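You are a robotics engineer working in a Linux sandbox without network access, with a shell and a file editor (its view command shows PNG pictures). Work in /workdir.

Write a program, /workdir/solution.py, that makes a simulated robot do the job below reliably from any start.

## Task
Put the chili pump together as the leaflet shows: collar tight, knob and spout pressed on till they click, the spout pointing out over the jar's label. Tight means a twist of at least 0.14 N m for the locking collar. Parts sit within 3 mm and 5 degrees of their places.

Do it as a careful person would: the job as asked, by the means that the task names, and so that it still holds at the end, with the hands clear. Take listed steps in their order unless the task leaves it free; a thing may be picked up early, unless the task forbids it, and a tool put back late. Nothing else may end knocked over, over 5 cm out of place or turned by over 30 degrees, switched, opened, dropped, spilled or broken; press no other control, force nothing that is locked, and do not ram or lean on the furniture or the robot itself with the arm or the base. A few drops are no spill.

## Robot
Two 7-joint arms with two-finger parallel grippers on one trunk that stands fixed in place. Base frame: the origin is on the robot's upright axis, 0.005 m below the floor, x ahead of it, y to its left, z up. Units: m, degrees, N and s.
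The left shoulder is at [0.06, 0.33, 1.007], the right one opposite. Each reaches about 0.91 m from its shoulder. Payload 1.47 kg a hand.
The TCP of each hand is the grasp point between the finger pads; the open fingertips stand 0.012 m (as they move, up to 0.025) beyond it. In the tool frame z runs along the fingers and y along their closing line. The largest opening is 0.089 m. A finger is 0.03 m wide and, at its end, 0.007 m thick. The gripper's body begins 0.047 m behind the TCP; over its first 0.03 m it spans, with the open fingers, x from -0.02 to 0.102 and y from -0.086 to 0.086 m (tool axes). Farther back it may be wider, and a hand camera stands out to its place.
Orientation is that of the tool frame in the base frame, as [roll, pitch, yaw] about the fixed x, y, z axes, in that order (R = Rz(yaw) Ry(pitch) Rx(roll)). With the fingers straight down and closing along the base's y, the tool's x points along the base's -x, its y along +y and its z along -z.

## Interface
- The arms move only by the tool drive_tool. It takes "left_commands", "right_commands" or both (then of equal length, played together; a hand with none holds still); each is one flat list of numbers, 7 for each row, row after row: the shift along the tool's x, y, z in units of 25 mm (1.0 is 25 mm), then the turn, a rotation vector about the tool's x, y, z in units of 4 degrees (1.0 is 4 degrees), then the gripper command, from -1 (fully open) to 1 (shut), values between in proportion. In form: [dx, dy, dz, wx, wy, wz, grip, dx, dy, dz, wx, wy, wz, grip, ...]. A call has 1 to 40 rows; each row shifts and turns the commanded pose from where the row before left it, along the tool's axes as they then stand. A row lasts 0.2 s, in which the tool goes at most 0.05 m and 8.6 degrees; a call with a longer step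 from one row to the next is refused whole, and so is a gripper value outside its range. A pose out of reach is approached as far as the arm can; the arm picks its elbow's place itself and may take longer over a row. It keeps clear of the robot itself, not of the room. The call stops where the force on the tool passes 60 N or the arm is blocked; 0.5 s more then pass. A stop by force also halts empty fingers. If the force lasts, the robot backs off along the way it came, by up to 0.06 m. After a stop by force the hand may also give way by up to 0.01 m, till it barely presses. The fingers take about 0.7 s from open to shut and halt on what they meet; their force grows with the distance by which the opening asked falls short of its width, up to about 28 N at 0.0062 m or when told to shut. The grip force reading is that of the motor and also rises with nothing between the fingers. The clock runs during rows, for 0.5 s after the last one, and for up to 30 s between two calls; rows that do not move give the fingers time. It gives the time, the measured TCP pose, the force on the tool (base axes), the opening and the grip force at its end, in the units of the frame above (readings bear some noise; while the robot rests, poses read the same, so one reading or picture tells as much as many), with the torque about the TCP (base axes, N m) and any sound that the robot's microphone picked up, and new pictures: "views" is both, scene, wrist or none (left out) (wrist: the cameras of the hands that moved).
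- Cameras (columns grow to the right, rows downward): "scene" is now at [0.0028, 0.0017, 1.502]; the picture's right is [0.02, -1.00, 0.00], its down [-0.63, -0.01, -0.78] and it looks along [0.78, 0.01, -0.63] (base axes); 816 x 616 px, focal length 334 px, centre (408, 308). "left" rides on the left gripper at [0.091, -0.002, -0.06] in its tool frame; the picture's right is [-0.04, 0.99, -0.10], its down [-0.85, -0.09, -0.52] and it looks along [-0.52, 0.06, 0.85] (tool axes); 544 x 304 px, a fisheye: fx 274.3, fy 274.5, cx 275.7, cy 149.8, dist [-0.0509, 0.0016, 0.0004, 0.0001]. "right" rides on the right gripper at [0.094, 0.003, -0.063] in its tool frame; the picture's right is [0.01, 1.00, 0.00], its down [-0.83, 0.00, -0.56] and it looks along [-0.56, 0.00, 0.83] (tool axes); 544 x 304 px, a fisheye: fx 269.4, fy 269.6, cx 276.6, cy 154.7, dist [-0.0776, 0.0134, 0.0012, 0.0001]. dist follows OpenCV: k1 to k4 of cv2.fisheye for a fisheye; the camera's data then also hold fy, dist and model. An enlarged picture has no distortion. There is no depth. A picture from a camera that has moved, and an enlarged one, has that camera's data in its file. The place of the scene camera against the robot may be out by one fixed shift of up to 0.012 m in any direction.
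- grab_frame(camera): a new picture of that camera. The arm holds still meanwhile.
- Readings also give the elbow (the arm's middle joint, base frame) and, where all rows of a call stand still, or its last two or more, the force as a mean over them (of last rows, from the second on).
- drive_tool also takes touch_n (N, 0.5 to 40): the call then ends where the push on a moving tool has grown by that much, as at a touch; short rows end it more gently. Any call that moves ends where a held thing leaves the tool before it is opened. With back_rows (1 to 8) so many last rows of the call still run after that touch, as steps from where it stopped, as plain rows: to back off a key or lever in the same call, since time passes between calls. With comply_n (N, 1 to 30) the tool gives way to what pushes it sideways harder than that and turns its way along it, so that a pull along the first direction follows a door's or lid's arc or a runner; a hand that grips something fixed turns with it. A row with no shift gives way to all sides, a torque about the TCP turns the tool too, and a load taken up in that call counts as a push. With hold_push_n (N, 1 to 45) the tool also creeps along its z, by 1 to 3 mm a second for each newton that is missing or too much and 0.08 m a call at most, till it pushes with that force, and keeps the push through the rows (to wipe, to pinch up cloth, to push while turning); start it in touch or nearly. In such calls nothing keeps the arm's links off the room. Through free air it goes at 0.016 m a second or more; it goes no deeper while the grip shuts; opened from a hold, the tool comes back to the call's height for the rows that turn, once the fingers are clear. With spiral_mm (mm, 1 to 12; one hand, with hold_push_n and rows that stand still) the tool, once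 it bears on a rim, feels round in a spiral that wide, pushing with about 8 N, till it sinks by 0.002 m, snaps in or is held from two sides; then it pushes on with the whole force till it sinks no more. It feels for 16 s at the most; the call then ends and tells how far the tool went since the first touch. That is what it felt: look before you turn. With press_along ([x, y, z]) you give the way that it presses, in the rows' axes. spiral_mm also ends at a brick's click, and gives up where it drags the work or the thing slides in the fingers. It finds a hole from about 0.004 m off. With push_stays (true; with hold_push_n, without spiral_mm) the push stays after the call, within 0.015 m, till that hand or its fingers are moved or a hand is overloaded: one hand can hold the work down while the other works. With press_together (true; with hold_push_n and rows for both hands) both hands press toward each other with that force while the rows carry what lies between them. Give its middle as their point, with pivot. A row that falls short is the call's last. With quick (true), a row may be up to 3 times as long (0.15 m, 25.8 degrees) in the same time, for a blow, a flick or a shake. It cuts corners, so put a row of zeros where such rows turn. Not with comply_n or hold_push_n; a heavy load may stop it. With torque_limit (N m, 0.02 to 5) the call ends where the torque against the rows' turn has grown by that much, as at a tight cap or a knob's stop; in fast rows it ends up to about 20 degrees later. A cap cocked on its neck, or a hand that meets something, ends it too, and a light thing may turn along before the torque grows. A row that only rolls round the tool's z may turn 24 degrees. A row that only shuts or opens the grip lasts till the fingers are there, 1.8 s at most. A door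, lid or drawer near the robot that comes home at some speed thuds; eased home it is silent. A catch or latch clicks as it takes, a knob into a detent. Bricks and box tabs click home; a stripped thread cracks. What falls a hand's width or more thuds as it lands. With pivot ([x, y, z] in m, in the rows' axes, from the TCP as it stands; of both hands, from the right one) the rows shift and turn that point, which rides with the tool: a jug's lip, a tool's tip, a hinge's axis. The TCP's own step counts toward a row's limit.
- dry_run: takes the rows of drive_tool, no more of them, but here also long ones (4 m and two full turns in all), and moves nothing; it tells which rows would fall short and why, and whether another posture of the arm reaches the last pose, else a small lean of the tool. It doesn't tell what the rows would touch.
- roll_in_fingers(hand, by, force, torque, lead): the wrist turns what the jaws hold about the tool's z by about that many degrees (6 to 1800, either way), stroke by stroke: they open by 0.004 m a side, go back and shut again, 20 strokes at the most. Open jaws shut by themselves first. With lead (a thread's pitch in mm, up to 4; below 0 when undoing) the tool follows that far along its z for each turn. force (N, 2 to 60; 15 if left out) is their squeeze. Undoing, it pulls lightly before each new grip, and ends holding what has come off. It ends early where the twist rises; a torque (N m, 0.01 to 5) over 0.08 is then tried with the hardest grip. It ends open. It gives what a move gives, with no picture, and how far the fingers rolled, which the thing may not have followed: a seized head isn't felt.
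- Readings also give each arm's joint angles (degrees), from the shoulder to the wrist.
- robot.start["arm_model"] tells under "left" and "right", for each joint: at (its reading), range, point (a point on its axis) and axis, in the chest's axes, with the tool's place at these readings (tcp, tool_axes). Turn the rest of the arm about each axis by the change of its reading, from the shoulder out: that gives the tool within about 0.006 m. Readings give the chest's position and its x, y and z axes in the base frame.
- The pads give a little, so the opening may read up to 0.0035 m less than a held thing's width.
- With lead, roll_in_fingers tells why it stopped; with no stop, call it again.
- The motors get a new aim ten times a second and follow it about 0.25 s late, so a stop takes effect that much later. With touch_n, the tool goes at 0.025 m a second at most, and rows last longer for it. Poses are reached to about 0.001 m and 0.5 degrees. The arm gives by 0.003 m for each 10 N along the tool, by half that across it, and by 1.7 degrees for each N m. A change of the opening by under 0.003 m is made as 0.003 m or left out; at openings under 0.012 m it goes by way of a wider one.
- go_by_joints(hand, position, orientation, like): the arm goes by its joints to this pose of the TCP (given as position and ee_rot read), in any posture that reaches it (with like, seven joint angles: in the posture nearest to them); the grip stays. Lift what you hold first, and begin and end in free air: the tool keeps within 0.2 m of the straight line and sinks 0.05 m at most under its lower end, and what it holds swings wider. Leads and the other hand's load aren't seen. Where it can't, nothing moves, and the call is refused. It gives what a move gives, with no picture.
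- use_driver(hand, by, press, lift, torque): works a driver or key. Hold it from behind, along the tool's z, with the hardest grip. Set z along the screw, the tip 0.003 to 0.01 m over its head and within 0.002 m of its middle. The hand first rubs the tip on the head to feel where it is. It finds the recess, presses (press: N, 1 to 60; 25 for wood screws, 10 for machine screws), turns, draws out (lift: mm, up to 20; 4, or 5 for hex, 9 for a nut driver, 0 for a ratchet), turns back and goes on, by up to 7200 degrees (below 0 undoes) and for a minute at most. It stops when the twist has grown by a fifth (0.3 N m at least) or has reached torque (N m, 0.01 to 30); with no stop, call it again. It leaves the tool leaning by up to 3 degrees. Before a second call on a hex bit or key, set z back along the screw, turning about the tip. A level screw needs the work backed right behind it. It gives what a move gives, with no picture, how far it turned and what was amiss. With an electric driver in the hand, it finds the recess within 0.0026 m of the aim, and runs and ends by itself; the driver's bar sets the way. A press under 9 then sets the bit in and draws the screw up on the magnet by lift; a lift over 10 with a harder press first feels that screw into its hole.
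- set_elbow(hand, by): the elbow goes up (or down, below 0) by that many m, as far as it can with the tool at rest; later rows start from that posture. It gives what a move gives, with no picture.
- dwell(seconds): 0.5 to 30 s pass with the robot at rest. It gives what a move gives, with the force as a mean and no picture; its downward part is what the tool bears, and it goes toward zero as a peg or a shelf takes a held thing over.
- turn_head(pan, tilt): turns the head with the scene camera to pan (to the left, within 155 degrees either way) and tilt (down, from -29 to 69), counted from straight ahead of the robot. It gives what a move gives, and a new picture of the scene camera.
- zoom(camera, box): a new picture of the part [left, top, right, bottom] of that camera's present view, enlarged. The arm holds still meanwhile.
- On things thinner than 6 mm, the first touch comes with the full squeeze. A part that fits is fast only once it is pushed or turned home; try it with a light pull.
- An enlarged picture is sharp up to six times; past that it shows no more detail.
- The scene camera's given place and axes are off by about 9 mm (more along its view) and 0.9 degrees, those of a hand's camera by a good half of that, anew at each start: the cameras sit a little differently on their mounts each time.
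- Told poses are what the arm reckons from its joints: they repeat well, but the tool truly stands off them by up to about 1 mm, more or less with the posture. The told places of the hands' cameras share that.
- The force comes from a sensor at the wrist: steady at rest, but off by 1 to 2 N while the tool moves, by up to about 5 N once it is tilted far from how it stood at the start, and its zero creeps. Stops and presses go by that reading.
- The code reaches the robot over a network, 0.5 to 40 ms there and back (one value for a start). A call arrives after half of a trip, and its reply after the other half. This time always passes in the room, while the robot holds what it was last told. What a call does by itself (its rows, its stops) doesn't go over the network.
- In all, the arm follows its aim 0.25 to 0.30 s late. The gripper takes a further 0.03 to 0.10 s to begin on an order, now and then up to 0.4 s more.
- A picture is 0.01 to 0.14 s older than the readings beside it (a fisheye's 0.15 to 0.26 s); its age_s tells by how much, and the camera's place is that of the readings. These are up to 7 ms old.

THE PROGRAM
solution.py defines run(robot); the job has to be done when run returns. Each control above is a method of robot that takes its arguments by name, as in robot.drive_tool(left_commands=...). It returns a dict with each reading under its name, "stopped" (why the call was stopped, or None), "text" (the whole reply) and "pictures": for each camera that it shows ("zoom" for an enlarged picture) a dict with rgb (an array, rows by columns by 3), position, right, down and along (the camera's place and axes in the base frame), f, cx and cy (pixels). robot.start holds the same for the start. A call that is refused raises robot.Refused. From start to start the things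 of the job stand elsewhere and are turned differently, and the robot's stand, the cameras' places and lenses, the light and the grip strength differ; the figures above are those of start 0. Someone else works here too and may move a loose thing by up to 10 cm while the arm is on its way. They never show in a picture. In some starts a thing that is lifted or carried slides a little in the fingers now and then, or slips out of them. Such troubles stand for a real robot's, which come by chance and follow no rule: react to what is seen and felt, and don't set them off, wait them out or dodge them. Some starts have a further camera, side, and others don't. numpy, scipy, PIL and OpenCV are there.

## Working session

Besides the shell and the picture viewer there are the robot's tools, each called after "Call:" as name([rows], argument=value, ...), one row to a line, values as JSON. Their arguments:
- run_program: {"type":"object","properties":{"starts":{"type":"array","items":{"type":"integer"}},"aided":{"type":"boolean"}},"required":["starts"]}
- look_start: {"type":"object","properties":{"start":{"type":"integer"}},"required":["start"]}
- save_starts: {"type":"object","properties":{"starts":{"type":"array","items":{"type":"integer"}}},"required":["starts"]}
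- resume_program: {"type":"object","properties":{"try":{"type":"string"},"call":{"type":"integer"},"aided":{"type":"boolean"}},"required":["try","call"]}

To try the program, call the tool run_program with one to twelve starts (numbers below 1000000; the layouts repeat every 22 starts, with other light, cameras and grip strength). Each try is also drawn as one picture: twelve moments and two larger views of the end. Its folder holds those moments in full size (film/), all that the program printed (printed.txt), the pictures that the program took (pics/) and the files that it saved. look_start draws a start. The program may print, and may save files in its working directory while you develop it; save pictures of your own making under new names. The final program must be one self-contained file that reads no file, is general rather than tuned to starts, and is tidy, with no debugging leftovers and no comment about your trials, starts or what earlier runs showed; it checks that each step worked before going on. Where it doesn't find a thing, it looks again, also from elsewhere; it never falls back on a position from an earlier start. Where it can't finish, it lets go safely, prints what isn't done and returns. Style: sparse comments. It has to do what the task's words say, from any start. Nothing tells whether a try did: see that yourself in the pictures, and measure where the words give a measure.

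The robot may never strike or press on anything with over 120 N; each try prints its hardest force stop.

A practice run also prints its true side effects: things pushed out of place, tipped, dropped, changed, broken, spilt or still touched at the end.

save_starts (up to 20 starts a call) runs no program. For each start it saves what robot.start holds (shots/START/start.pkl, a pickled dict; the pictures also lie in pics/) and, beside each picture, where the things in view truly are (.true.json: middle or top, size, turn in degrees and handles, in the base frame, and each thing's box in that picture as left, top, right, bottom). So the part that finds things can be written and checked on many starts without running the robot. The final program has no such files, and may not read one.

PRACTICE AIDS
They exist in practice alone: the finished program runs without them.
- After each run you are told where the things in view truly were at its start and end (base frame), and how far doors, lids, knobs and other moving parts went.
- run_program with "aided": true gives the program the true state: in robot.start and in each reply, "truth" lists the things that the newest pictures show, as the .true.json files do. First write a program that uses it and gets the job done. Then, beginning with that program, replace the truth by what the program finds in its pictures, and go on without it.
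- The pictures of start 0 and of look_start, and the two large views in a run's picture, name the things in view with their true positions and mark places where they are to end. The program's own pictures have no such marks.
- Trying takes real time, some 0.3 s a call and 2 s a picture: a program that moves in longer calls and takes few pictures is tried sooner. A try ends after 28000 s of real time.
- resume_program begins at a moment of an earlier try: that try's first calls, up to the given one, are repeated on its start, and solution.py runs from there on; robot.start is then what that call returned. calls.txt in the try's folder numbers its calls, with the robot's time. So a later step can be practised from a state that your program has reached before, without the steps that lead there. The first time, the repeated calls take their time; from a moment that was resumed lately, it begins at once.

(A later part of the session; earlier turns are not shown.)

Call:
run_program(starts=[0], aided=true)

```text
start 0: the program ran to its end; ended at 4 s after 10 calls; force stops 0; side effects: none; picture: runs/003_start0/film.png
truly, at the start (base frame, m): pump jar middle [0.643, 0.178, 0.808], turned 117.0 degrees; pump body middle [0.649, -0.017, 0.836], turned -94.0 degrees; pump plunger middle [0.686, -0.109, 0.805], turned -11.0 degrees; locking collar middle [0.55, -0.161, 0.765], turned 146.0 degrees; plunger knob middle [0.6, -0.224, 0.757], turned 2.0 degrees; pump spout middle [0.699, -0.229, 0.758], turned -84.0 degrees
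truly, at the end (base frame, m): pump jar middle [0.643, 0.178, 0.808], turned 117.0 degrees; pump body middle [0.649, -0.017, 0.836], turned -94.0 degrees; pump plunger middle [0.686, -0.109, 0.805], turned -11.0 degrees; locking collar middle [0.55, -0.161, 0.765], turned 146.0 degrees; plunger knob middle [0.6, -0.224, 0.757], turned 2.0 degrees; pump spout middle [0.699, -0.229, 0.758], turned -84.0 degrees
.01  , -0.7762]), 'along': array([ 0.7761,  0.0122, -0.6304]), 'f': 333.6, 'cx': 408.0, 'cy': 308.0, 'age_s': 0.029, 'rgb': (616, 816, 3)}
{'position': array([0.0028, 0.0017, 1.502 ]), 'right': array([ 0.0158, -0.9999,  0.    ]), 'down': array([-0.6304, -0.0099, -0.7762]), 'along': array([ 0.7761,  0.0122, -0.6305]), 'f': 1786.9, 'cx': 932.9, 'cy': 417.8, 'age_s': 0.022, 'rgb': (616, 816, 3)}
{'position': array([0.0028, 0.0017, 1.502 ]), 'right': array([ 0.0158, -0.9999,  0.    ]), 'down': array([-0.6304, -0.0099, -0.7762]), 'along': array([ 0.7761,  0.0122, -0.6305]), 'f': 3402.6, 'cx': 1713.6, 'cy': 746.6, 'age_s': 0.029, 'rgb': (616, 816, 3)}
{'position': array([0.0028, 0.0017, 1.502 ]), 'right': array([ 0.0158, -0.9999,  0.    ]), 'down': array([-0.6304, -0.0099, -0.7762]), 'along': array([ 0.7761,  0.0122, -0.6305]), 'f': 3402.6, 'cx': 1101.6, 'cy': 746.6, 'age_s': 0.026, 'rgb': (616, 816, 3)}
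{'position': array([0.0028, 0.0017, 1.502 ]), 'right': array([ 0.0158, -0.9999,  0.    ]), 'down': array([-0.6304, -0.0099, -0.7762]), 'along': array([ 0.7761,  0.0122, -0.6305]), 'f': 3402.6, 'cx': 1713.6, 'cy': 287.6, 'age_s': 0.043, 'rgb': (616, 816, 3)}
{'position': array([0.0028, 0.0017, 1.502 ]), 'right': array([ 0.0158, -0.9999,  0.    ]), 'down': array([-0.6304, -0.0099, -0.7762]), 'along': array([ 0.7761,  0.0122, -0.6305]), 'f': 3402.6, 'cx': 1101.6, 'cy': 287.6, 'age_s': 0.026, 'rgb': (616, 816, 3)}
{'position': array([0.0028, 0.0017, 1.502 ]), 'right': array([ 0.0158, -0.9999,  0.    ]), 'down': array([-0.6304, -0.0099, -0.7762]), 'along': array([ 0.7761,  0.0122, -0.6305]), 'f': 1361.0, 'cx': 359.0, 'cy': 116.2, 'age_s': 0.033, 'rgb': (616, 816, 3)}
{'position': array([0.0028, 0.0017, 1.502 ]), 'right': array([ 0.0158, -0.9999,  0.    ]), 'down': array([-0.6304, -0.0099, -0.7762]), 'along': array([ 0.7761,  0.0122, -0.6305]), 'f': 2054.9, 'cx': 703.7, 'cy': 49.3, 'age_s': 0.017, 'rgb': (616, 816, 3)}
{'position': array([0.0028, 0.0017, 1.502 ]), 'right': array([ 0.0158, -0.9999,  0.    ]), 'down': array([-0.6304, -0.0099, -0.7762]), 'along': array([ 0.7761,  0.0122, -0.6305]), 'f': 2283.2, 'cx': 257.4, 'cy': 20.5, 'age_s': 0.024, 'rgb': (616, 816, 3)}
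{'position': array([0.0028, 0.0017, 1.502 ]), 'right': array([ 0.0158, -0.9999,  0.    ]), 'down': array([-0.6304, -0.0099, -0.7762]), 'along': array([ 0.7761,  0.0122, -0.6305]), 'f': 2283.2, 'cx': -84.8, 'cy': -82.1, 'age_s': 0.041, 'rgb': (616, 816, 3)}
6.84 times; it has an f, cx and cy of its own
```

```bash
cd /workdir; ls -R runs | head -70; head -c 3000 runs/003_start0/printed.txt; cat runs/003_start0/calls.txt
```

```text
runs:
003_start0

runs/003_start0:
calls.txt
film
film.png
pics
printed.txt
solution.py

runs/003_start0/film:
00_0s.png
01_0s.png
02_0s.png
03_3s.png
04_3s.png
05_3s.png
06_3s.png
07_3s.png
08_3s.png
09_4s.png
10_4s.png
11_4s.png

runs/003_start0/pics:
000_left.json
000_left.png
000_right.json
000_right.png
000_scene.json
000_scene.png
001_scene.json
001_scene.png
002_zoom.json
002_zoom.png
003_zoom.json
003_zoom.png
004_zoom.json
004_zoom.png
005_zoom.json
005_zoom.png
006_zoom.json
006_zoom.png
007_zoom.json
007_zoom.png
008_zoom.json
008_zoom.png
009_zoom.json
009_zoom.png
010_zoom.json
010_zoom.png
time_s: 3.3
left_position: [0.345, 0.5694, 1.0473]
left_ee_rot: [180.0, 0.0, -180.0]
left_force: [0.0, 0.0, -0.1]
left_torque: [-0.01, -0.01, 0.0]
left_gripper_width: 0.0889
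left_finger_force: 0.1
left_joint angles: [55.3, -66.6, -54.0, 119.2, -50.5, 106.1, -172.0]
left_elbow: [-0.0511, 0.5649, 1.1521]
right_position: [0.277, -0.5281, 1.0945]
right_ee_rot: [-179.9, 0.0, 180.0]
right_force: [-0.3, -0.1, 0.1]
right_torque: [0.01, -0.04, 0.0]
right_gripper_width: 0.0889
right_finger_force: 0.1
right_joint angles: [-47.2, -35.6, 3.3, 127.6, 1.8, 87.9, 135.4]
right_elbow: [-0.0249, -0.2341, 1.2759]
left joints allow a turn about the tool's z of: [20.0, -360.0]
chest position: [0.0, 0.0, 1.0071]
chest axes: [[1.0, 0.0, 0.0], [0.0, 1.0, 0.0], [0.0, 0.0, 1.0]]
head pan, tilt: [0.9, 39.1]
{'stopped': <class 'NoneType'>, 'text': <class 'str'>, 'time_s': <class 'float'>, 'left_position': <class 'list'>, 'left_ee_rot': <class 'list'>, 'left_force': <class 'list'>, 'left_torque': <class 'list'>, 'left_gripper_width': <class 'float'>, 'left_finger_force': <class 'float'>, 'left_joint angles': <class 'list'>, 'left_elbow': <class 'list'>, 'right_position': <class 'list'>, 'right_ee_rot': <class 'list'>, 'right_force': <class 'list'>, 'right_torque': <class 'list'>, 'right_gripper_width': <class 'float'>, 'right_finger_force': <class 'float'>, 'right_joint angles': <class 'list'>, 'right_elbow': <class 'list'>, "left joints allow a turn about the tool's z of": <class 'list'>, 'chest position': <class 'list'>, 'chest axes': <class 'list'>, 'head pan, tilt': <class 'list'>, 'truth': <class 'list'>, 'pictures': <class 'dict'>}
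{'position': array([0.0028, 0.0017, 1.502 ]), 'right': array([ 0.0158, -0.9999,  0.    ]), 'down': array([-0.6304, -0.01  , -0.7762]), 'along': array([ 0.7761,  0.0122, -0.6304]), 'f': 333.6, 'cx': 408.0, 'cy': 308.0, 'age_s': 0.029, 'rgb': (616, 816, 3)}
{'position': array([0.0028, 0.0017, 1.502 ]), 'right': array([ 0.0158, -0.9999,  0.    ]), 'down': array([-0.6304, -0.0099, -0.7762]), 'along': array([ 0.7761,  0.0122, -0.6305]), 'f': 1786.9, 'cx': 932.9, 'cy': 417.8, 'age_s': 0.022, 'rgb': (616, 816, 3)}
{'position': array([0.0028, 0.0017, 1.502 ]), 'right': array([ 0.0158, -0.9999,  0.    ]), 'down': array([-0.6304, -0.0099, -0.7762]), 'along': array([ 0.7761,  0.0122, -0.6305]), 'f': 3402.6, 'cx': 1713.6, 'cy': 746.6, 'age_s': 0.029, 'rgb': (616, 816, 3)}
{'position': array([0.0028, 0.0017, 1.502 ]), 'right': array([ 0.0158, -0.9999,  0.    ]), 'down': array([-0.6304, -0.0099, -0.7762]), 'along': array([ 0.7761,  0.0122, -0.6305]), 'f': 3402.6, 'cx': 1101.6, 'cy': 746.6, 'age_s': 0.026, 'rgb': (616, 816, 3)}
{'position': array([0.0028, 0.0017, 1.502 ]), 'right': array([ 0.0158, -0.9999,  0.    ]), 'down': array([-0.6304, -0.0099, -0.7762]), 'along': array([ 0.7761,  0.0122, -0.6305]), 'f': 3402.6, 'cx': 1713.6, 'cy': 287.6, 'age_s': 0.043, 'rgb': (616, 816, 3)}
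{'position': array([0.0028, 0.0017, 1.502 ]), 'right': array([ 0.0158, -0.9991 3.3 s drive_tool
2 3.4 s zoom
3 3.4 s zoom
4 3.5 s zoom
5 3.5 s zoom
6 3.6 s zoom
7 3.6 s zoom
8 3.6 s zoom
9 3.7 s zoom
10 3.7 s zoom
```

View /workdir/runs/003_start0/pics/002_zoom.png

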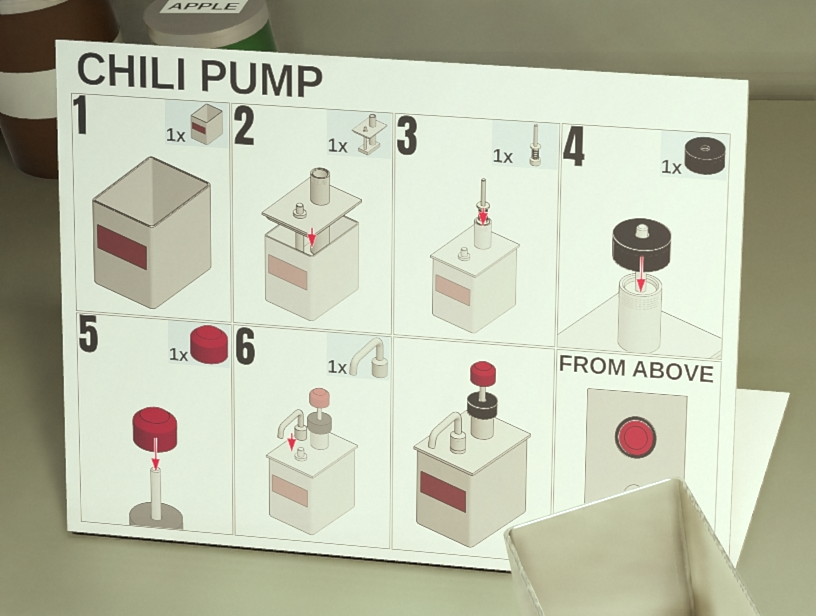

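View /workdir/runs/003_start0/pics/007_zoom.png

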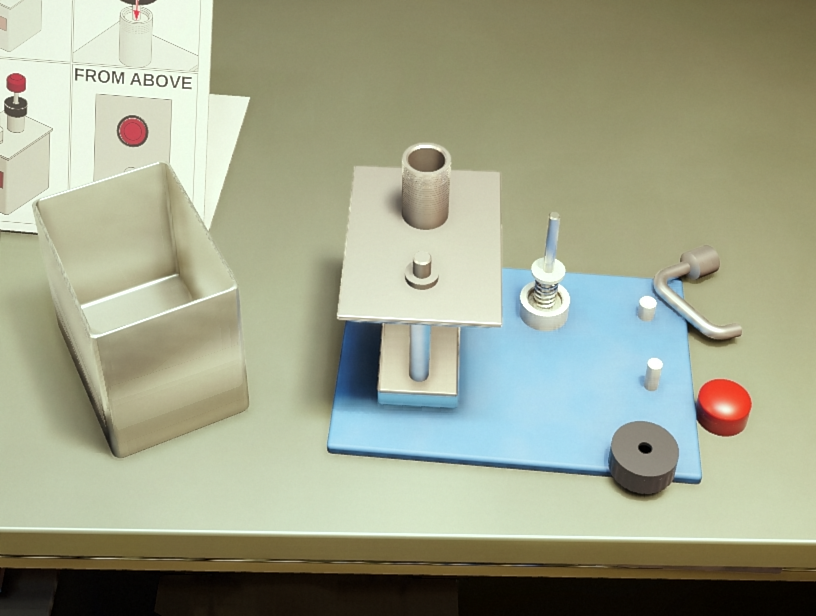

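View /workdir/runs/003_start0/pics/009_zoom.png

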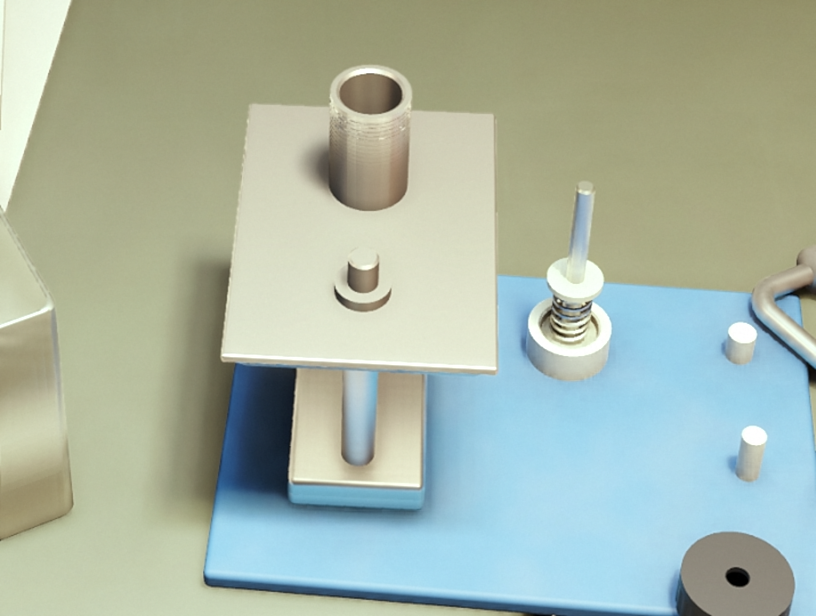

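View /workdir/runs/003_start0/pics/010_zoom.png

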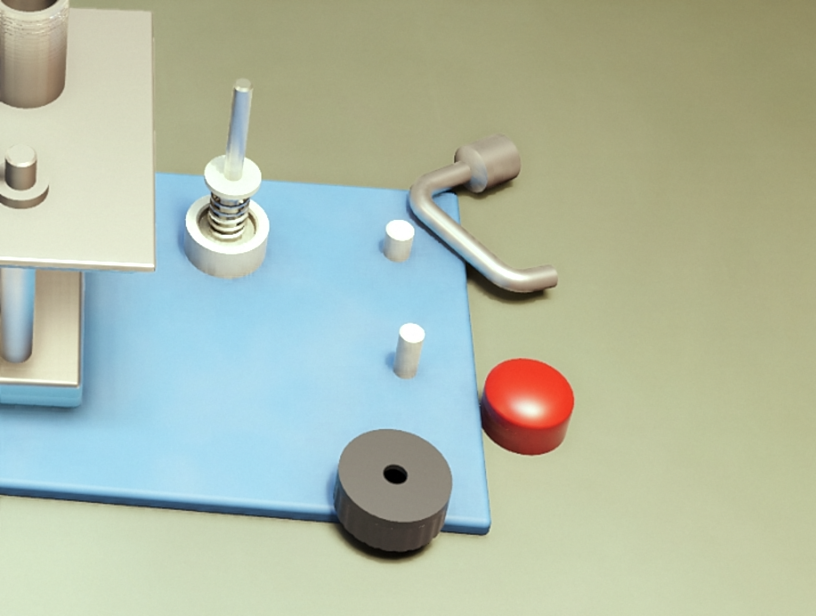

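```bash
cd /workdir; cat > dev/mont.py <<'E'
import sys
from PIL import Image, ImageDraw
def mont(files,out,cols,w,labels=None):
    ims=[Image.open(f).convert('RGB') if isinstance(f,str) else f for f in files]
    h=max(int(i.height*w/i.width) for i in ims)
    rows=(len(ims)+cols-1)//cols
    M=Image.new('RGB',(cols*w,rows*h))
    for k,i in enumerate(ims):
        M.paste(i.resize((w,int(i.height*w/i.width)),Image.LANCZOS),((k%cols)*w,(k//cols)*h))
        lab=labels[k] if labels else (files[k][-34:] if isinstance(files[k],str) else '')
        ImageDraw.Draw(M).text(((k%cols)*w+2,(k//cols)*h+2),lab,fill=(255,255,0),stroke_width=1,stroke_fill=(0,0,0))
    M.save(out)
if __name__=='__main__':
    mont(sys.argv[4:],sys.argv[1],int(sys.argv[2]),int(sys.argv[3]))
E
python3 dev/mont.py view/a.png 2 700 runs/003_start0/pics/00[3-6]_zoom.png
cat > solution.py <<'E'
import numpy as np, json
def proj(c,p):
    d=np.array(p)-c['position']
    z=d@c['along']
    return np.array([c['cx']+c['f']*(d@c['right'])/z,c['cy']+c['f']*(d@c['down'])/z]),z
def run(robot):
    s=robot.start
    L=np.array([0.28,0.62,1.1])-s['left_position']; R=np.array([0.28,-0.55,1.1])-s['right_position']
    n=14
    r=robot.drive_tool(left_commands=[-L[0]/n/.025,L[1]/n/.025,-L[2]/n/.025,0,0,0,-1]*n,right_commands=[-R[0]/n/.025,R[1]/n/.025,-R[2]/n/.025,0,0,0,-1]*n, views='scene')
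    T={t['name']:t for t in r['truth']}
    json.dump(r['truth'],open('truth.json','w'))
    c=r['pictures']['scene']
    uv,z=proj(c,np.array(T['pump body']['centre'])+[0,-0.02,-0.04])
    w=0.33*c['f']/z
    robot.zoom(camera='scene',box=[uv[0]-w,uv[1]-w*.755,uv[0]+w,uv[1]+w*.755])
E
```

```text
(no output)
```

View /workdir/view/a.png

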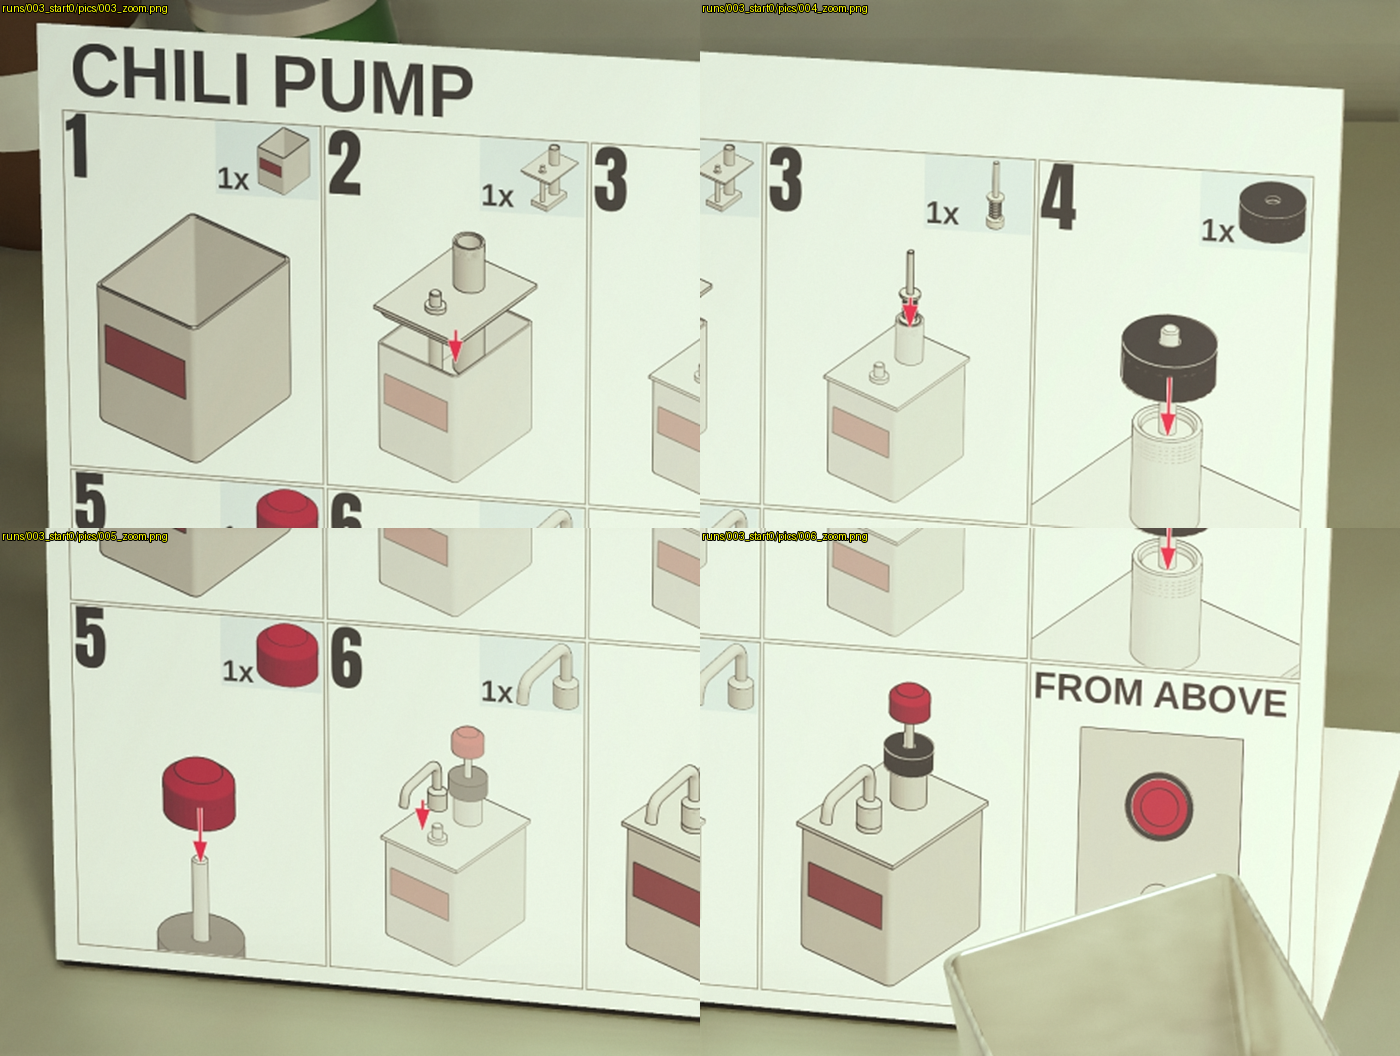

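Call:
run_program(starts=[1,2,3,4,5,6,7,8,9,10,11], aided=true)

```text
start 1: the program ran to its end; ended at 3 s after 2 calls; force stops 0; side effects: none; picture: runs/004_start1/film.png
truly, at the start (base frame, m): pump jar middle [0.674, 0.216, 0.797], turned 154.0 degrees; pump body middle [0.695, -0.015, 0.825], turned 93.0 degrees; pump plunger middle [0.691, -0.096, 0.794], turned 169.0 degrees; locking collar middle [0.569, -0.004, 0.754], turned 104.0 degrees; plunger knob middle [0.584, -0.14, 0.756], turned -34.0 degrees; pump spout middle [0.714, -0.251, 0.743], turned 159.0 degrees
truly, at the end (base frame, m): pump jar middle [0.674, 0.216, 0.797], turned 154.0 degrees; pump body middle [0.695, -0.015, 0.825], turned 93.0 degrees; pump plunger middle [0.691, -0.096, 0.794], turned 169.0 degrees; locking collar middle [0.569, -0.004, 0.754], turned 104.0 degrees; plunger knob middle [0.584, -0.14, 0.756], turned -34.0 degrees; pump spout middle [0.714, -0.251, 0.743], turned 159.0 degrees

start 2: the program ran to its end; ended at 4 s after 2 calls; force stops 0; side effects: none; picture: runs/004_start2/film.png
truly, at the start (base frame, m): pump jar middle [0.688, 0.164, 0.808], turned -40.0 degrees; pump body middle [0.66, 0.007, 0.837], turned 94.0 degrees; pump plunger middle [0.718, -0.089, 0.806], turned 130.0 degrees; locking collar middle [0.628, -0.095, 0.765], turned 15.0 degrees; plunger knob middle [0.553, -0.007, 0.757], turned 130.0 degrees; pump spout middle [0.705, -0.184, 0.764], turned -92.0 degrees
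truly, at the end (base frame, m): pump jar middle [0.688, 0.164, 0.808], turned -40.0 degrees; pump body middle [0.66, 0.007, 0.837], turned 94.0 degrees; pump plunger middle [0.718, -0.089, 0.806], turned 130.0 degrees; locking collar middle [0.628, -0.095, 0.765], turned 15.0 degrees; plunger knob middle [0.553, -0.007, 0.757], turned 130.0 degrees; pump spout middle [0.705, -0.184, 0.764], turned -92.0 degrees

start 3: the program ran to its end; ended at 4 s after 2 calls; force stops 0; side effects: none; picture: runs/004_start3/film.png
truly, at the start (base frame, m): pump jar middle [0.618, 0.017, 0.803], turned 100.0 degrees; pump body middle [0.59, -0.163, 0.831], turned 68.0 degrees; pump plunger middle [0.618, -0.277, 0.8], turned -96.0 degrees; locking collar middle [0.512, -0.245, 0.76], turned -152.0 degrees; plunger knob middle [0.482, -0.298, 0.762], turned -166.0 degrees; pump spout middle [0.594, -0.413, 0.753], turned -118.0 degrees; pump parts board middle [0.581, -0.245, 0.758], turned -108.0 degrees
truly, at the end (base frame, m): pump jar middle [0.618, 0.017, 0.803], turned 100.0 degrees; pump body middle [0.59, -0.163, 0.831], turned 68.0 degrees; pump plunger middle [0.618, -0.277, 0.8], turned -96.0 degrees; locking collar middle [0.512, -0.245, 0.76], turned -152.0 degrees; plunger knob middle [0.482, -0.298, 0.762], turned -166.0 degrees; pump spout middle [0.594, -0.413, 0.753], turned -118.0 degrees

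start 4: the program ran to its end; ended at 4 s after 2 calls; force stops 0; side effects: none; picture: runs/004_start4/film.png
truly, at the start (base frame, m): pump jar middle [0.715, 0.149, 0.805], turned 136.0 degrees; pump body middle [0.695, -0.054, 0.834], turned -155.0 degrees; pump plunger middle [0.744, -0.171, 0.803], turned -25.0 degrees; locking collar middle [0.687, -0.178, 0.762], turned 142.0 degrees; plunger knob middle [0.612, -0.253, 0.764], turned 85.0 degrees; pump spout middle [0.705, -0.301, 0.756], turned -146.0 degrees; pump parts board middle [0.7, -0.147, 0.76], turned -94.0 degrees
truly, at the end (base frame, m): pump jar middle [0.715, 0.149, 0.805], turned 136.0 degrees; pump body middle [0.695, -0.054, 0.834], turned -155.0 degrees; pump plunger middle [0.744, -0.171, 0.803], turned -25.0 degrees; locking collar middle [0.687, -0.178, 0.762], turned 142.0 degrees; plunger knob middle [0.612, -0.253, 0.764], turned 85.0 degrees; pump spout middle [0.705, -0.301, 0.756], turned -146.0 degrees

start 5: the program ran to its end; ended at 2 s after 2 calls; force stops 0; side effects: none; picture: runs/004_start5/film.png
truly, at the start (base frame, m): pump jar middle [0.644, 0.246, 0.806], turned -9.0 degrees; pump body middle [0.689, 0.036, 0.835], turned -127.0 degrees; pump plunger middle [0.694, -0.081, 0.804], turned -55.0 degrees; locking collar middle [0.551, -0.019, 0.753], turned -111.0 degrees; plunger knob middle [0.595, -0.177, 0.765], turned -73.0 degrees; pump spout middle [0.721, -0.18, 0.759], turned 31.0 degrees; pump parts board middle [0.656, -0.069, 0.761], turned -120.0 degrees
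truly, at the end (base frame, m): pump jar middle [0.644, 0.246, 0.806], turned -9.0 degrees; pump body middle [0.689, 0.036, 0.835], turned -127.0 degrees; pump plunger middle [0.694, -0.081, 0.804], turned -55.0 degrees; locking collar middle [0.551, -0.019, 0.753], turned -111.0 degrees; plunger knob middle [0.595, -0.177, 0.765], turned -73.0 degrees; pump spout middle [0.721, -0.18, 0.759], turned 31.0 degrees

start 6: the program ran to its end; ended at 3 s after 2 calls; force stops 0; side effects: none; picture: runs/004_start6/film.png
truly, at the start (base frame, m): pump jar middle [0.659, 0.2, 0.801], turned -153.0 degrees; pump body middle [0.646, -0.005, 0.829], turned 105.0 degrees; pump plunger middle [0.695, -0.071, 0.798], turned 125.0 degrees; locking collar middle [0.73, -0.124, 0.758], turned 29.0 degrees; plunger knob middle [0.523, -0.188, 0.75], turned 76.0 degrees; pump spout middle [0.649, -0.153, 0.757], turned -33.0 degrees; pump parts board middle [0.65, -0.05, 0.756], turned -91.0 degrees
truly, at the end (base frame, m): pump jar middle [0.659, 0.2, 0.801], turned -153.0 degrees; pump body middle [0.646, -0.005, 0.829], turned 105.0 degrees; pump plunger middle [0.695, -0.071, 0.798], turned 125.0 degrees; locking collar middle [0.73, -0.124, 0.758], turned 29.0 degrees; plunger knob middle [0.523, -0.188, 0.75], turned 76.0 degrees; pump spout middle [0.649, -0.153, 0.757], turned -33.0 degrees

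start 7: the program ran to its end; ended at 4 s after 2 calls; force stops 0; side effects: none; picture: runs/004_start7/film.png
truly, at the start (base frame, m): pump jar middle [0.638, 0.122, 0.805], turned -135.0 degrees; pump body middle [0.616, -0.068, 0.833], turned 103.0 degrees; pump plunger middle [0.684, -0.142, 0.802], turned 7.0 degrees; locking collar middle [0.738, -0.136, 0.759], turned -7.0 degrees; plunger knob middle [0.601, -0.193, 0.764], turned -100.0 degrees; pump spout middle [0.731, -0.228, 0.754], turned -10.0 degrees; pump parts board middle [0.636, -0.129, 0.76], turned -81.0 degrees
truly, at the end (base frame, m): pump jar middle [0.638, 0.122, 0.805], turned -135.0 degrees; pump body middle [0.616, -0.068, 0.833], turned 103.0 degrees; pump plunger middle [0.684, -0.142, 0.802], turned 7.0 degrees; locking collar middle [0.738, -0.136, 0.759], turned -7.0 degrees; plunger knob middle [0.601, -0.193, 0.764], turned -100.0 degrees; pump spout middle [0.731, -0.228, 0.754], turned -10.0 degrees

start 8: the program ran to its end; ended at 4 s after 2 calls; force stops 1, the hardest at 99 N; side effects: none; picture: runs/004_start8/film.png
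truly, at the start (base frame, m): pump jar middle [0.527, 0.41, 0.807], turned -163.0 degrees; pump body middle [0.571, 0.248, 0.836], turned -74.0 degrees; pump plunger middle [0.646, 0.158, 0.805], turned -151.0 degrees; locking collar middle [0.722, 0.125, 0.759], turned 45.0 degrees; plunger knob middle [0.626, 0.104, 0.766], turned -1.0 degrees; pump spout middle [0.694, 0.029, 0.753], turned 97.0 degrees; pump parts board middle [0.597, 0.166, 0.762], turned -76.0 degrees
truly, at the end (base frame, m): pump jar middle [0.527, 0.41, 0.807], turned -163.0 degrees; pump body middle [0.571, 0.248, 0.836], turned -74.0 degrees; pump plunger middle [0.646, 0.158, 0.805], turned -151.0 degrees; locking collar middle [0.722, 0.125, 0.759], turned 45.0 degrees; plunger knob middle [0.626, 0.104, 0.766], turned -1.0 degrees; pump spout middle [0.694, 0.029, 0.753], turned 97.0 degrees

start 9: the program ran to its end; ended at 4 s after 2 calls; force stops 0; side effects: none; picture: runs/004_start9/film.png
truly, at the start (base frame, m): pump jar middle [0.727, 0.158, 0.797], turned -60.0 degrees; pump body middle [0.702, -0.05, 0.826], turned 84.0 degrees; pump plunger middle [0.746, -0.142, 0.795], turned 91.0 degrees; locking collar middle [0.657, -0.154, 0.754], turned -63.0 degrees; plunger knob middle [0.58, -0.232, 0.746], turned -54.0 degrees; pump spout middle [0.692, -0.305, 0.743], turned -154.0 degrees
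truly, at the end (base frame, m): pump jar middle [0.727, 0.158, 0.797], turned -60.0 degrees; pump body middle [0.702, -0.05, 0.826], turned 84.0 degrees; pump plunger middle [0.746, -0.142, 0.795], turned 91.0 degrees; locking collar middle [0.657, -0.154, 0.754], turned -63.0 degrees; plunger knob middle [0.58, -0.232, 0.746], turned -54.0 degrees; pump spout middle [0.692, -0.305, 0.743], turned -154.0 degrees

start 10: the program ran to its end; ended at 4 s after 2 calls; force stops 0; side effects: none; picture: runs/004_start10/film.png
truly, at the start (base frame, m): pump jar middle [0.692, 0.164, 0.807], turned 66.0 degrees; pump body middle [0.714, -0.018, 0.835], turned -27.0 degrees; pump plunger middle [0.717, -0.138, 0.804], turned -107.0 degrees; locking collar middle [0.58, -0.029, 0.764], turned -4.0 degrees; plunger knob middle [0.616, -0.165, 0.766], turned -54.0 degrees; pump spout middle [0.709, -0.257, 0.759], turned -50.0 degrees
truly, at the end (base frame, m): pump jar middle [0.692, 0.164, 0.807], turned 66.0 degrees; pump body middle [0.714, -0.018, 0.835], turned -27.0 degrees; pump plunger middle [0.717, -0.138, 0.804], turned -107.0 degrees; locking collar middle [0.58, -0.029, 0.764], turned -4.0 degrees; plunger knob middle [0.616, -0.165, 0.766], turned -54.0 degrees; pump spout middle [0.709, -0.257, 0.759], turned -50.0 degrees

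start 11: the program ran to its end; ended at 4 s after 2 calls; force stops 0; side effects: none; picture: runs/004_start11/film.png
truly, at the start (base frame, m): pump jar middle [0.625, 0.007, 0.797], turned -54.0 degrees; pump body middle [0.573, -0.175, 0.825], turned 75.0 degrees; pump plunger middle [0.602, -0.278, 0.794], turned 100.0 degrees; locking collar middle [0.476, -0.275, 0.754], turned -22.0 degrees; plunger knob middle [0.473, -0.342, 0.756], turned 34.0 degrees; pump spout middle [0.664, -0.391, 0.743], turned 15.0 degrees; pump parts board middle [0.561, -0.249, 0.752], turned -101.0 degrees
truly, at the end (base frame, m): pump jar middle [0.625, 0.007, 0.797], turned -54.0 degrees; pump body middle [0.573, -0.175, 0.825], turned 75.0 degrees; pump plunger middle [0.602, -0.278, 0.794], turned 100.0 degrees; locking collar middle [0.476, -0.275, 0.754], turned -22.0 degrees; plunger knob middle [0.473, -0.342, 0.756], turned 34.0 degrees; pump spout middle [0.664, -0.391, 0.743], turned 15.0 degrees
```

Call:
run_program(starts=[12,13,14,15,16,17,18,19,20,21], aided=true)

```text
start 12: the program ran to its end; ended at 3 s after 2 calls; force stops 0; side effects: none; picture: runs/005_start12/film.png
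truly, at the start (base frame, m): pump jar middle [0.653, 0.182, 0.808], turned -117.0 degrees; pump body middle [0.616, -0.024, 0.837], turned 81.0 degrees; pump plunger middle [0.671, -0.123, 0.806], turned 18.0 degrees; locking collar middle [0.59, -0.161, 0.765], turned -81.0 degrees; plunger knob middle [0.74, -0.09, 0.757], turned -1.0 degrees; pump spout middle [0.749, -0.233, 0.754], turned -7.0 degrees; pump parts board middle [0.627, -0.102, 0.763], turned -91.0 degrees
truly, at the end (base frame, m): pump jar middle [0.653, 0.182, 0.808], turned -117.0 degrees; pump body middle [0.616, -0.024, 0.837], turned 81.0 degrees; pump plunger middle [0.671, -0.123, 0.806], turned 18.0 degrees; locking collar middle [0.59, -0.161, 0.765], turned -81.0 degrees; plunger knob middle [0.74, -0.09, 0.757], turned -1.0 degrees; pump spout middle [0.749, -0.233, 0.754], turned -7.0 degrees

start 13: the program ran to its end; ended at 4 s after 2 calls; force stops 0; side effects: none; picture: runs/005_start13/film.png
truly, at the start (base frame, m): pump jar middle [0.614, 0.053, 0.797], turned 127.0 degrees; pump body middle [0.605, -0.096, 0.825], turned -87.0 degrees; pump plunger middle [0.659, -0.197, 0.794], turned 169.0 degrees; locking collar middle [0.705, -0.225, 0.754], turned -155.0 degrees; plunger knob middle [0.602, -0.188, 0.756], turned -48.0 degrees; pump spout middle [0.58, -0.355, 0.743], turned 170.0 degrees; pump parts board middle [0.613, -0.18, 0.752], turned -86.0 degrees
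truly, at the end (base frame, m): pump jar middle [0.614, 0.053, 0.797], turned 127.0 degrees; pump body middle [0.605, -0.096, 0.825], turned -87.0 degrees; pump plunger middle [0.659, -0.197, 0.794], turned 169.0 degrees; locking collar middle [0.705, -0.225, 0.754], turned -155.0 degrees; plunger knob middle [0.602, -0.188, 0.756], turned -48.0 degrees; pump spout middle [0.58, -0.355, 0.743], turned 170.0 degrees

start 14: the program ran to its end; ended at 4 s after 2 calls; force stops 0; side effects: none; picture: runs/005_start14/film.png
truly, at the start (base frame, m): pump jar middle [0.753, 0.192, 0.807], turned 151.0 degrees; pump body middle [0.66, 0.024, 0.836], turned 83.0 degrees; pump plunger middle [0.678, -0.087, 0.805], turned 138.0 degrees; locking collar middle [0.602, -0.075, 0.764], turned -16.0 degrees; plunger knob middle [0.582, -0.13, 0.766], turned 107.0 degrees; pump spout middle [0.658, -0.165, 0.763], turned 124.0 degrees
truly, at the end (base frame, m): pump jar middle [0.753, 0.192, 0.807], turned 151.0 degrees; pump body middle [0.66, 0.024, 0.836], turned 83.0 degrees; pump plunger middle [0.678, -0.087, 0.805], turned 138.0 degrees; locking collar middle [0.602, -0.075, 0.764], turned -16.0 degrees; plunger knob middle [0.582, -0.13, 0.766], turned 107.0 degrees; pump spout middle [0.658, -0.165, 0.763], turned 124.0 degrees

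start 15: the program ran to its end; ended at 4 s after 2 calls; force stops 0; side effects: none; picture: runs/005_start15/film.png
truly, at the start (base frame, m): pump jar middle [0.665, 0.035, 0.806], turned 82.0 degrees; pump body middle [0.707, -0.176, 0.835], turned 10.0 degrees; pump plunger middle [0.738, -0.28, 0.804], turned 124.0 degrees; locking collar middle [0.629, -0.287, 0.763], turned -87.0 degrees; plunger knob middle [0.628, -0.355, 0.765], turned 173.0 degrees; pump spout middle [0.773, -0.383, 0.757], turned -64.0 degrees; pump parts board middle [0.701, -0.249, 0.761], turned -106.0 degrees
truly, at the end (base frame, m): pump jar middle [0.665, 0.035, 0.806], turned 82.0 degrees; pump body middle [0.707, -0.176, 0.835], turned 10.0 degrees; pump plunger middle [0.738, -0.28, 0.804], turned 124.0 degrees; locking collar middle [0.629, -0.287, 0.763], turned -87.0 degrees; plunger knob middle [0.628, -0.355, 0.765], turned 173.0 degrees; pump spout middle [0.773, -0.383, 0.757], turned -64.0 degrees

start 16: the program ran to its end; ended at 4 s after 2 calls; force stops 0; side effects: none; picture: runs/005_start16/film.png
truly, at the start (base frame, m): pump jar middle [0.658, 0.128, 0.804], turned 70.0 degrees; pump body middle [0.664, -0.09, 0.832], turned 108.0 degrees; pump plunger middle [0.755, -0.165, 0.801], turned 8.0 degrees; locking collar middle [0.64, -0.242, 0.761], turned -79.0 degrees; plunger knob middle [0.729, -0.212, 0.763], turned 64.0 degrees; pump spout middle [0.833, -0.252, 0.755], turned -28.0 degrees; pump parts board middle [0.706, -0.161, 0.759], turned -71.0 degrees
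truly, at the end (base frame, m): pump jar middle [0.658, 0.128, 0.804], turned 70.0 degrees; pump body middle [0.664, -0.09, 0.832], turned 108.0 degrees; pump plunger middle [0.755, -0.165, 0.801], turned 8.0 degrees; locking collar middle [0.64, -0.242, 0.761], turned -79.0 degrees; plunger knob middle [0.729, -0.212, 0.763], turned 64.0 degrees; pump spout middle [0.833, -0.252, 0.755], turned -28.0 degrees

start 17: the program ran to its end; ended at 4 s after 2 calls; force stops 0; side effects: none; picture: runs/005_start17/film.png
truly, at the start (base frame, m): pump jar middle [0.659, 0.332, 0.799], turned 90.0 degrees; pump body middle [0.614, 0.148, 0.827], turned 148.0 degrees; pump plunger middle [0.664, 0.082, 0.796], turned -83.0 degrees; locking collar middle [0.529, 0.085, 0.756], turned 118.0 degrees; plunger knob middle [0.731, 0.161, 0.748], turned 10.0 degrees; pump spout middle [0.635, 0.003, 0.754], turned 17.0 degrees; pump parts board middle [0.617, 0.094, 0.753], turned -81.0 degrees; pump leaflet middle [0.807, 0.58, 0.869], turned -74.0 degrees
truly, at the end (base frame, m): pump jar middle [0.659, 0.332, 0.799], turned 90.0 degrees; pump body middle [0.614, 0.148, 0.827], turned 148.0 degrees; pump plunger middle [0.664, 0.082, 0.796], turned -83.0 degrees; locking collar middle [0.529, 0.085, 0.756], turned 118.0 degrees; plunger knob middle [0.731, 0.161, 0.748], turned 10.0 degrees; pump spout middle [0.635, 0.003, 0.754], turned 17.0 degrees

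start 18: the program ran to its end; ended at 3 s after 2 calls; force stops 0; side effects: none; picture: runs/005_start18/film.png
truly, at the start (base frame, m): pump jar middle [0.683, 0.198, 0.799], turned 87.0 degrees; pump body middle [0.695, 0.084, 0.816], turned -93.0 degrees; pump plunger middle [0.723, -0.132, 0.796], turned -21.0 degrees; locking collar middle [0.684, -0.205, 0.756], turned 107.0 degrees; plunger knob middle [0.594, -0.154, 0.758], turned 114.0 degrees; pump spout middle [0.801, -0.196, 0.745], turned 150.0 degrees
truly, at the end (base frame, m): pump jar middle [0.683, 0.198, 0.799], turned 87.0 degrees; pump body middle [0.695, 0.084, 0.816], turned -93.0 degrees; pump plunger middle [0.723, -0.132, 0.796], turned -21.0 degrees; locking collar middle [0.684, -0.205, 0.756], turned 107.0 degrees; plunger knob middle [0.594, -0.154, 0.758], turned 114.0 degrees; pump spout middle [0.801, -0.196, 0.745], turned 150.0 degrees

start 19: the program ran to its end; ended at 4 s after 2 calls; force stops 0; side effects: none; picture: runs/005_start19/film.png
truly, at the start (base frame, m): pump jar middle [0.718, 0.147, 0.808], turned 26.0 degrees; pump body middle [0.625, -0.068, 0.836], turned 177.0 degrees; pump plunger middle [0.639, -0.166, 0.805], turned 109.0 degrees; locking collar middle [0.528, -0.148, 0.765], turned 165.0 degrees; plunger knob middle [0.571, -0.19, 0.767], turned -74.0 degrees; pump spout middle [0.702, -0.207, 0.754], turned 18.0 degrees
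truly, at the end (base frame, m): pump jar middle [0.718, 0.147, 0.808], turned 26.0 degrees; pump body middle [0.625, -0.068, 0.836], turned 177.0 degrees; pump plunger middle [0.639, -0.166, 0.805], turned 109.0 degrees; locking collar middle [0.528, -0.148, 0.765], turned 165.0 degrees; plunger knob middle [0.571, -0.19, 0.767], turned -74.0 degrees; pump spout middle [0.702, -0.207, 0.754], turned 18.0 degrees

start 20: the program ran to its end; ended at 4 s after 2 calls; force stops 0; side effects: none; picture: runs/005_start20/film.png
truly, at the start (base frame, m): pump jar middle [0.638, 0.058, 0.804], turned 57.0 degrees; pump body middle [0.715, -0.119, 0.833], turned 81.0 degrees; pump plunger middle [0.727, -0.225, 0.802], turned 16.0 degrees; locking collar middle [0.615, -0.201, 0.761], turned -39.0 degrees; plunger knob middle [0.582, -0.281, 0.763], turned 29.0 degrees; pump spout middle [0.759, -0.347, 0.755], turned -91.0 degrees; pump parts board middle [0.688, -0.195, 0.759], turned -102.0 degrees
truly, at the end (base frame, m): pump jar middle [0.638, 0.058, 0.804], turned 57.0 degrees; pump body middle [0.715, -0.119, 0.833], turned 81.0 degrees; pump plunger middle [0.727, -0.225, 0.802], turned 16.0 degrees; locking collar middle [0.615, -0.201, 0.761], turned -39.0 degrees; plunger knob middle [0.582, -0.281, 0.763], turned 29.0 degrees; pump spout middle [0.759, -0.347, 0.755], turned -91.0 degrees

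start 21: the program ran to its end; ended at 2 s after 2 calls; force stops 0; side effects: none; picture: runs/005_start21/film.png
truly, at the start (base frame, m): pump jar middle [0.64, 0.215, 0.804], turned 158.0 degrees; pump body middle [0.632, 0.038, 0.832], turned -133.0 degrees; pump plunger middle [0.67, -0.069, 0.801], turned -78.0 degrees; locking collar middle [0.57, -0.038, 0.761], turned 44.0 degrees; plunger knob middle [0.692, -0.13, 0.763], turned 62.0 degrees; pump spout middle [0.614, -0.248, 0.75], turned 115.0 degrees
truly, at the end (base frame, m): pump jar middle [0.64, 0.215, 0.804], turned 158.0 degrees; pump body middle [0.632, 0.038, 0.832], turned -133.0 degrees; pump plunger middle [0.67, -0.069, 0.801], turned -78.0 degrees; locking collar middle [0.57, -0.038, 0.761], turned 44.0 degrees; plunger knob middle [0.692, -0.13, 0.763], turned 62.0 degrees; pump spout middle [0.614, -0.248, 0.75], turned 115.0 degrees
```

```bash
cd /workdir; f=""; for s in $(seq 1 21); do f="$f $(ls runs/00[45]_start$s/pics/002_zoom.png)"; done; set -- $f; python3 dev/mont.py view/a.png 3 600 ${@:1:9};  python3 dev/mont.py view/b.png 3 600 ${@:10:12}; f=""; for s in $(seq 0 21); do f="$f shots/$s/pics/000_scene.png"; done;  python3 dev/mont.py view/c.png 5 400 $f
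```

```text
(no output)
```

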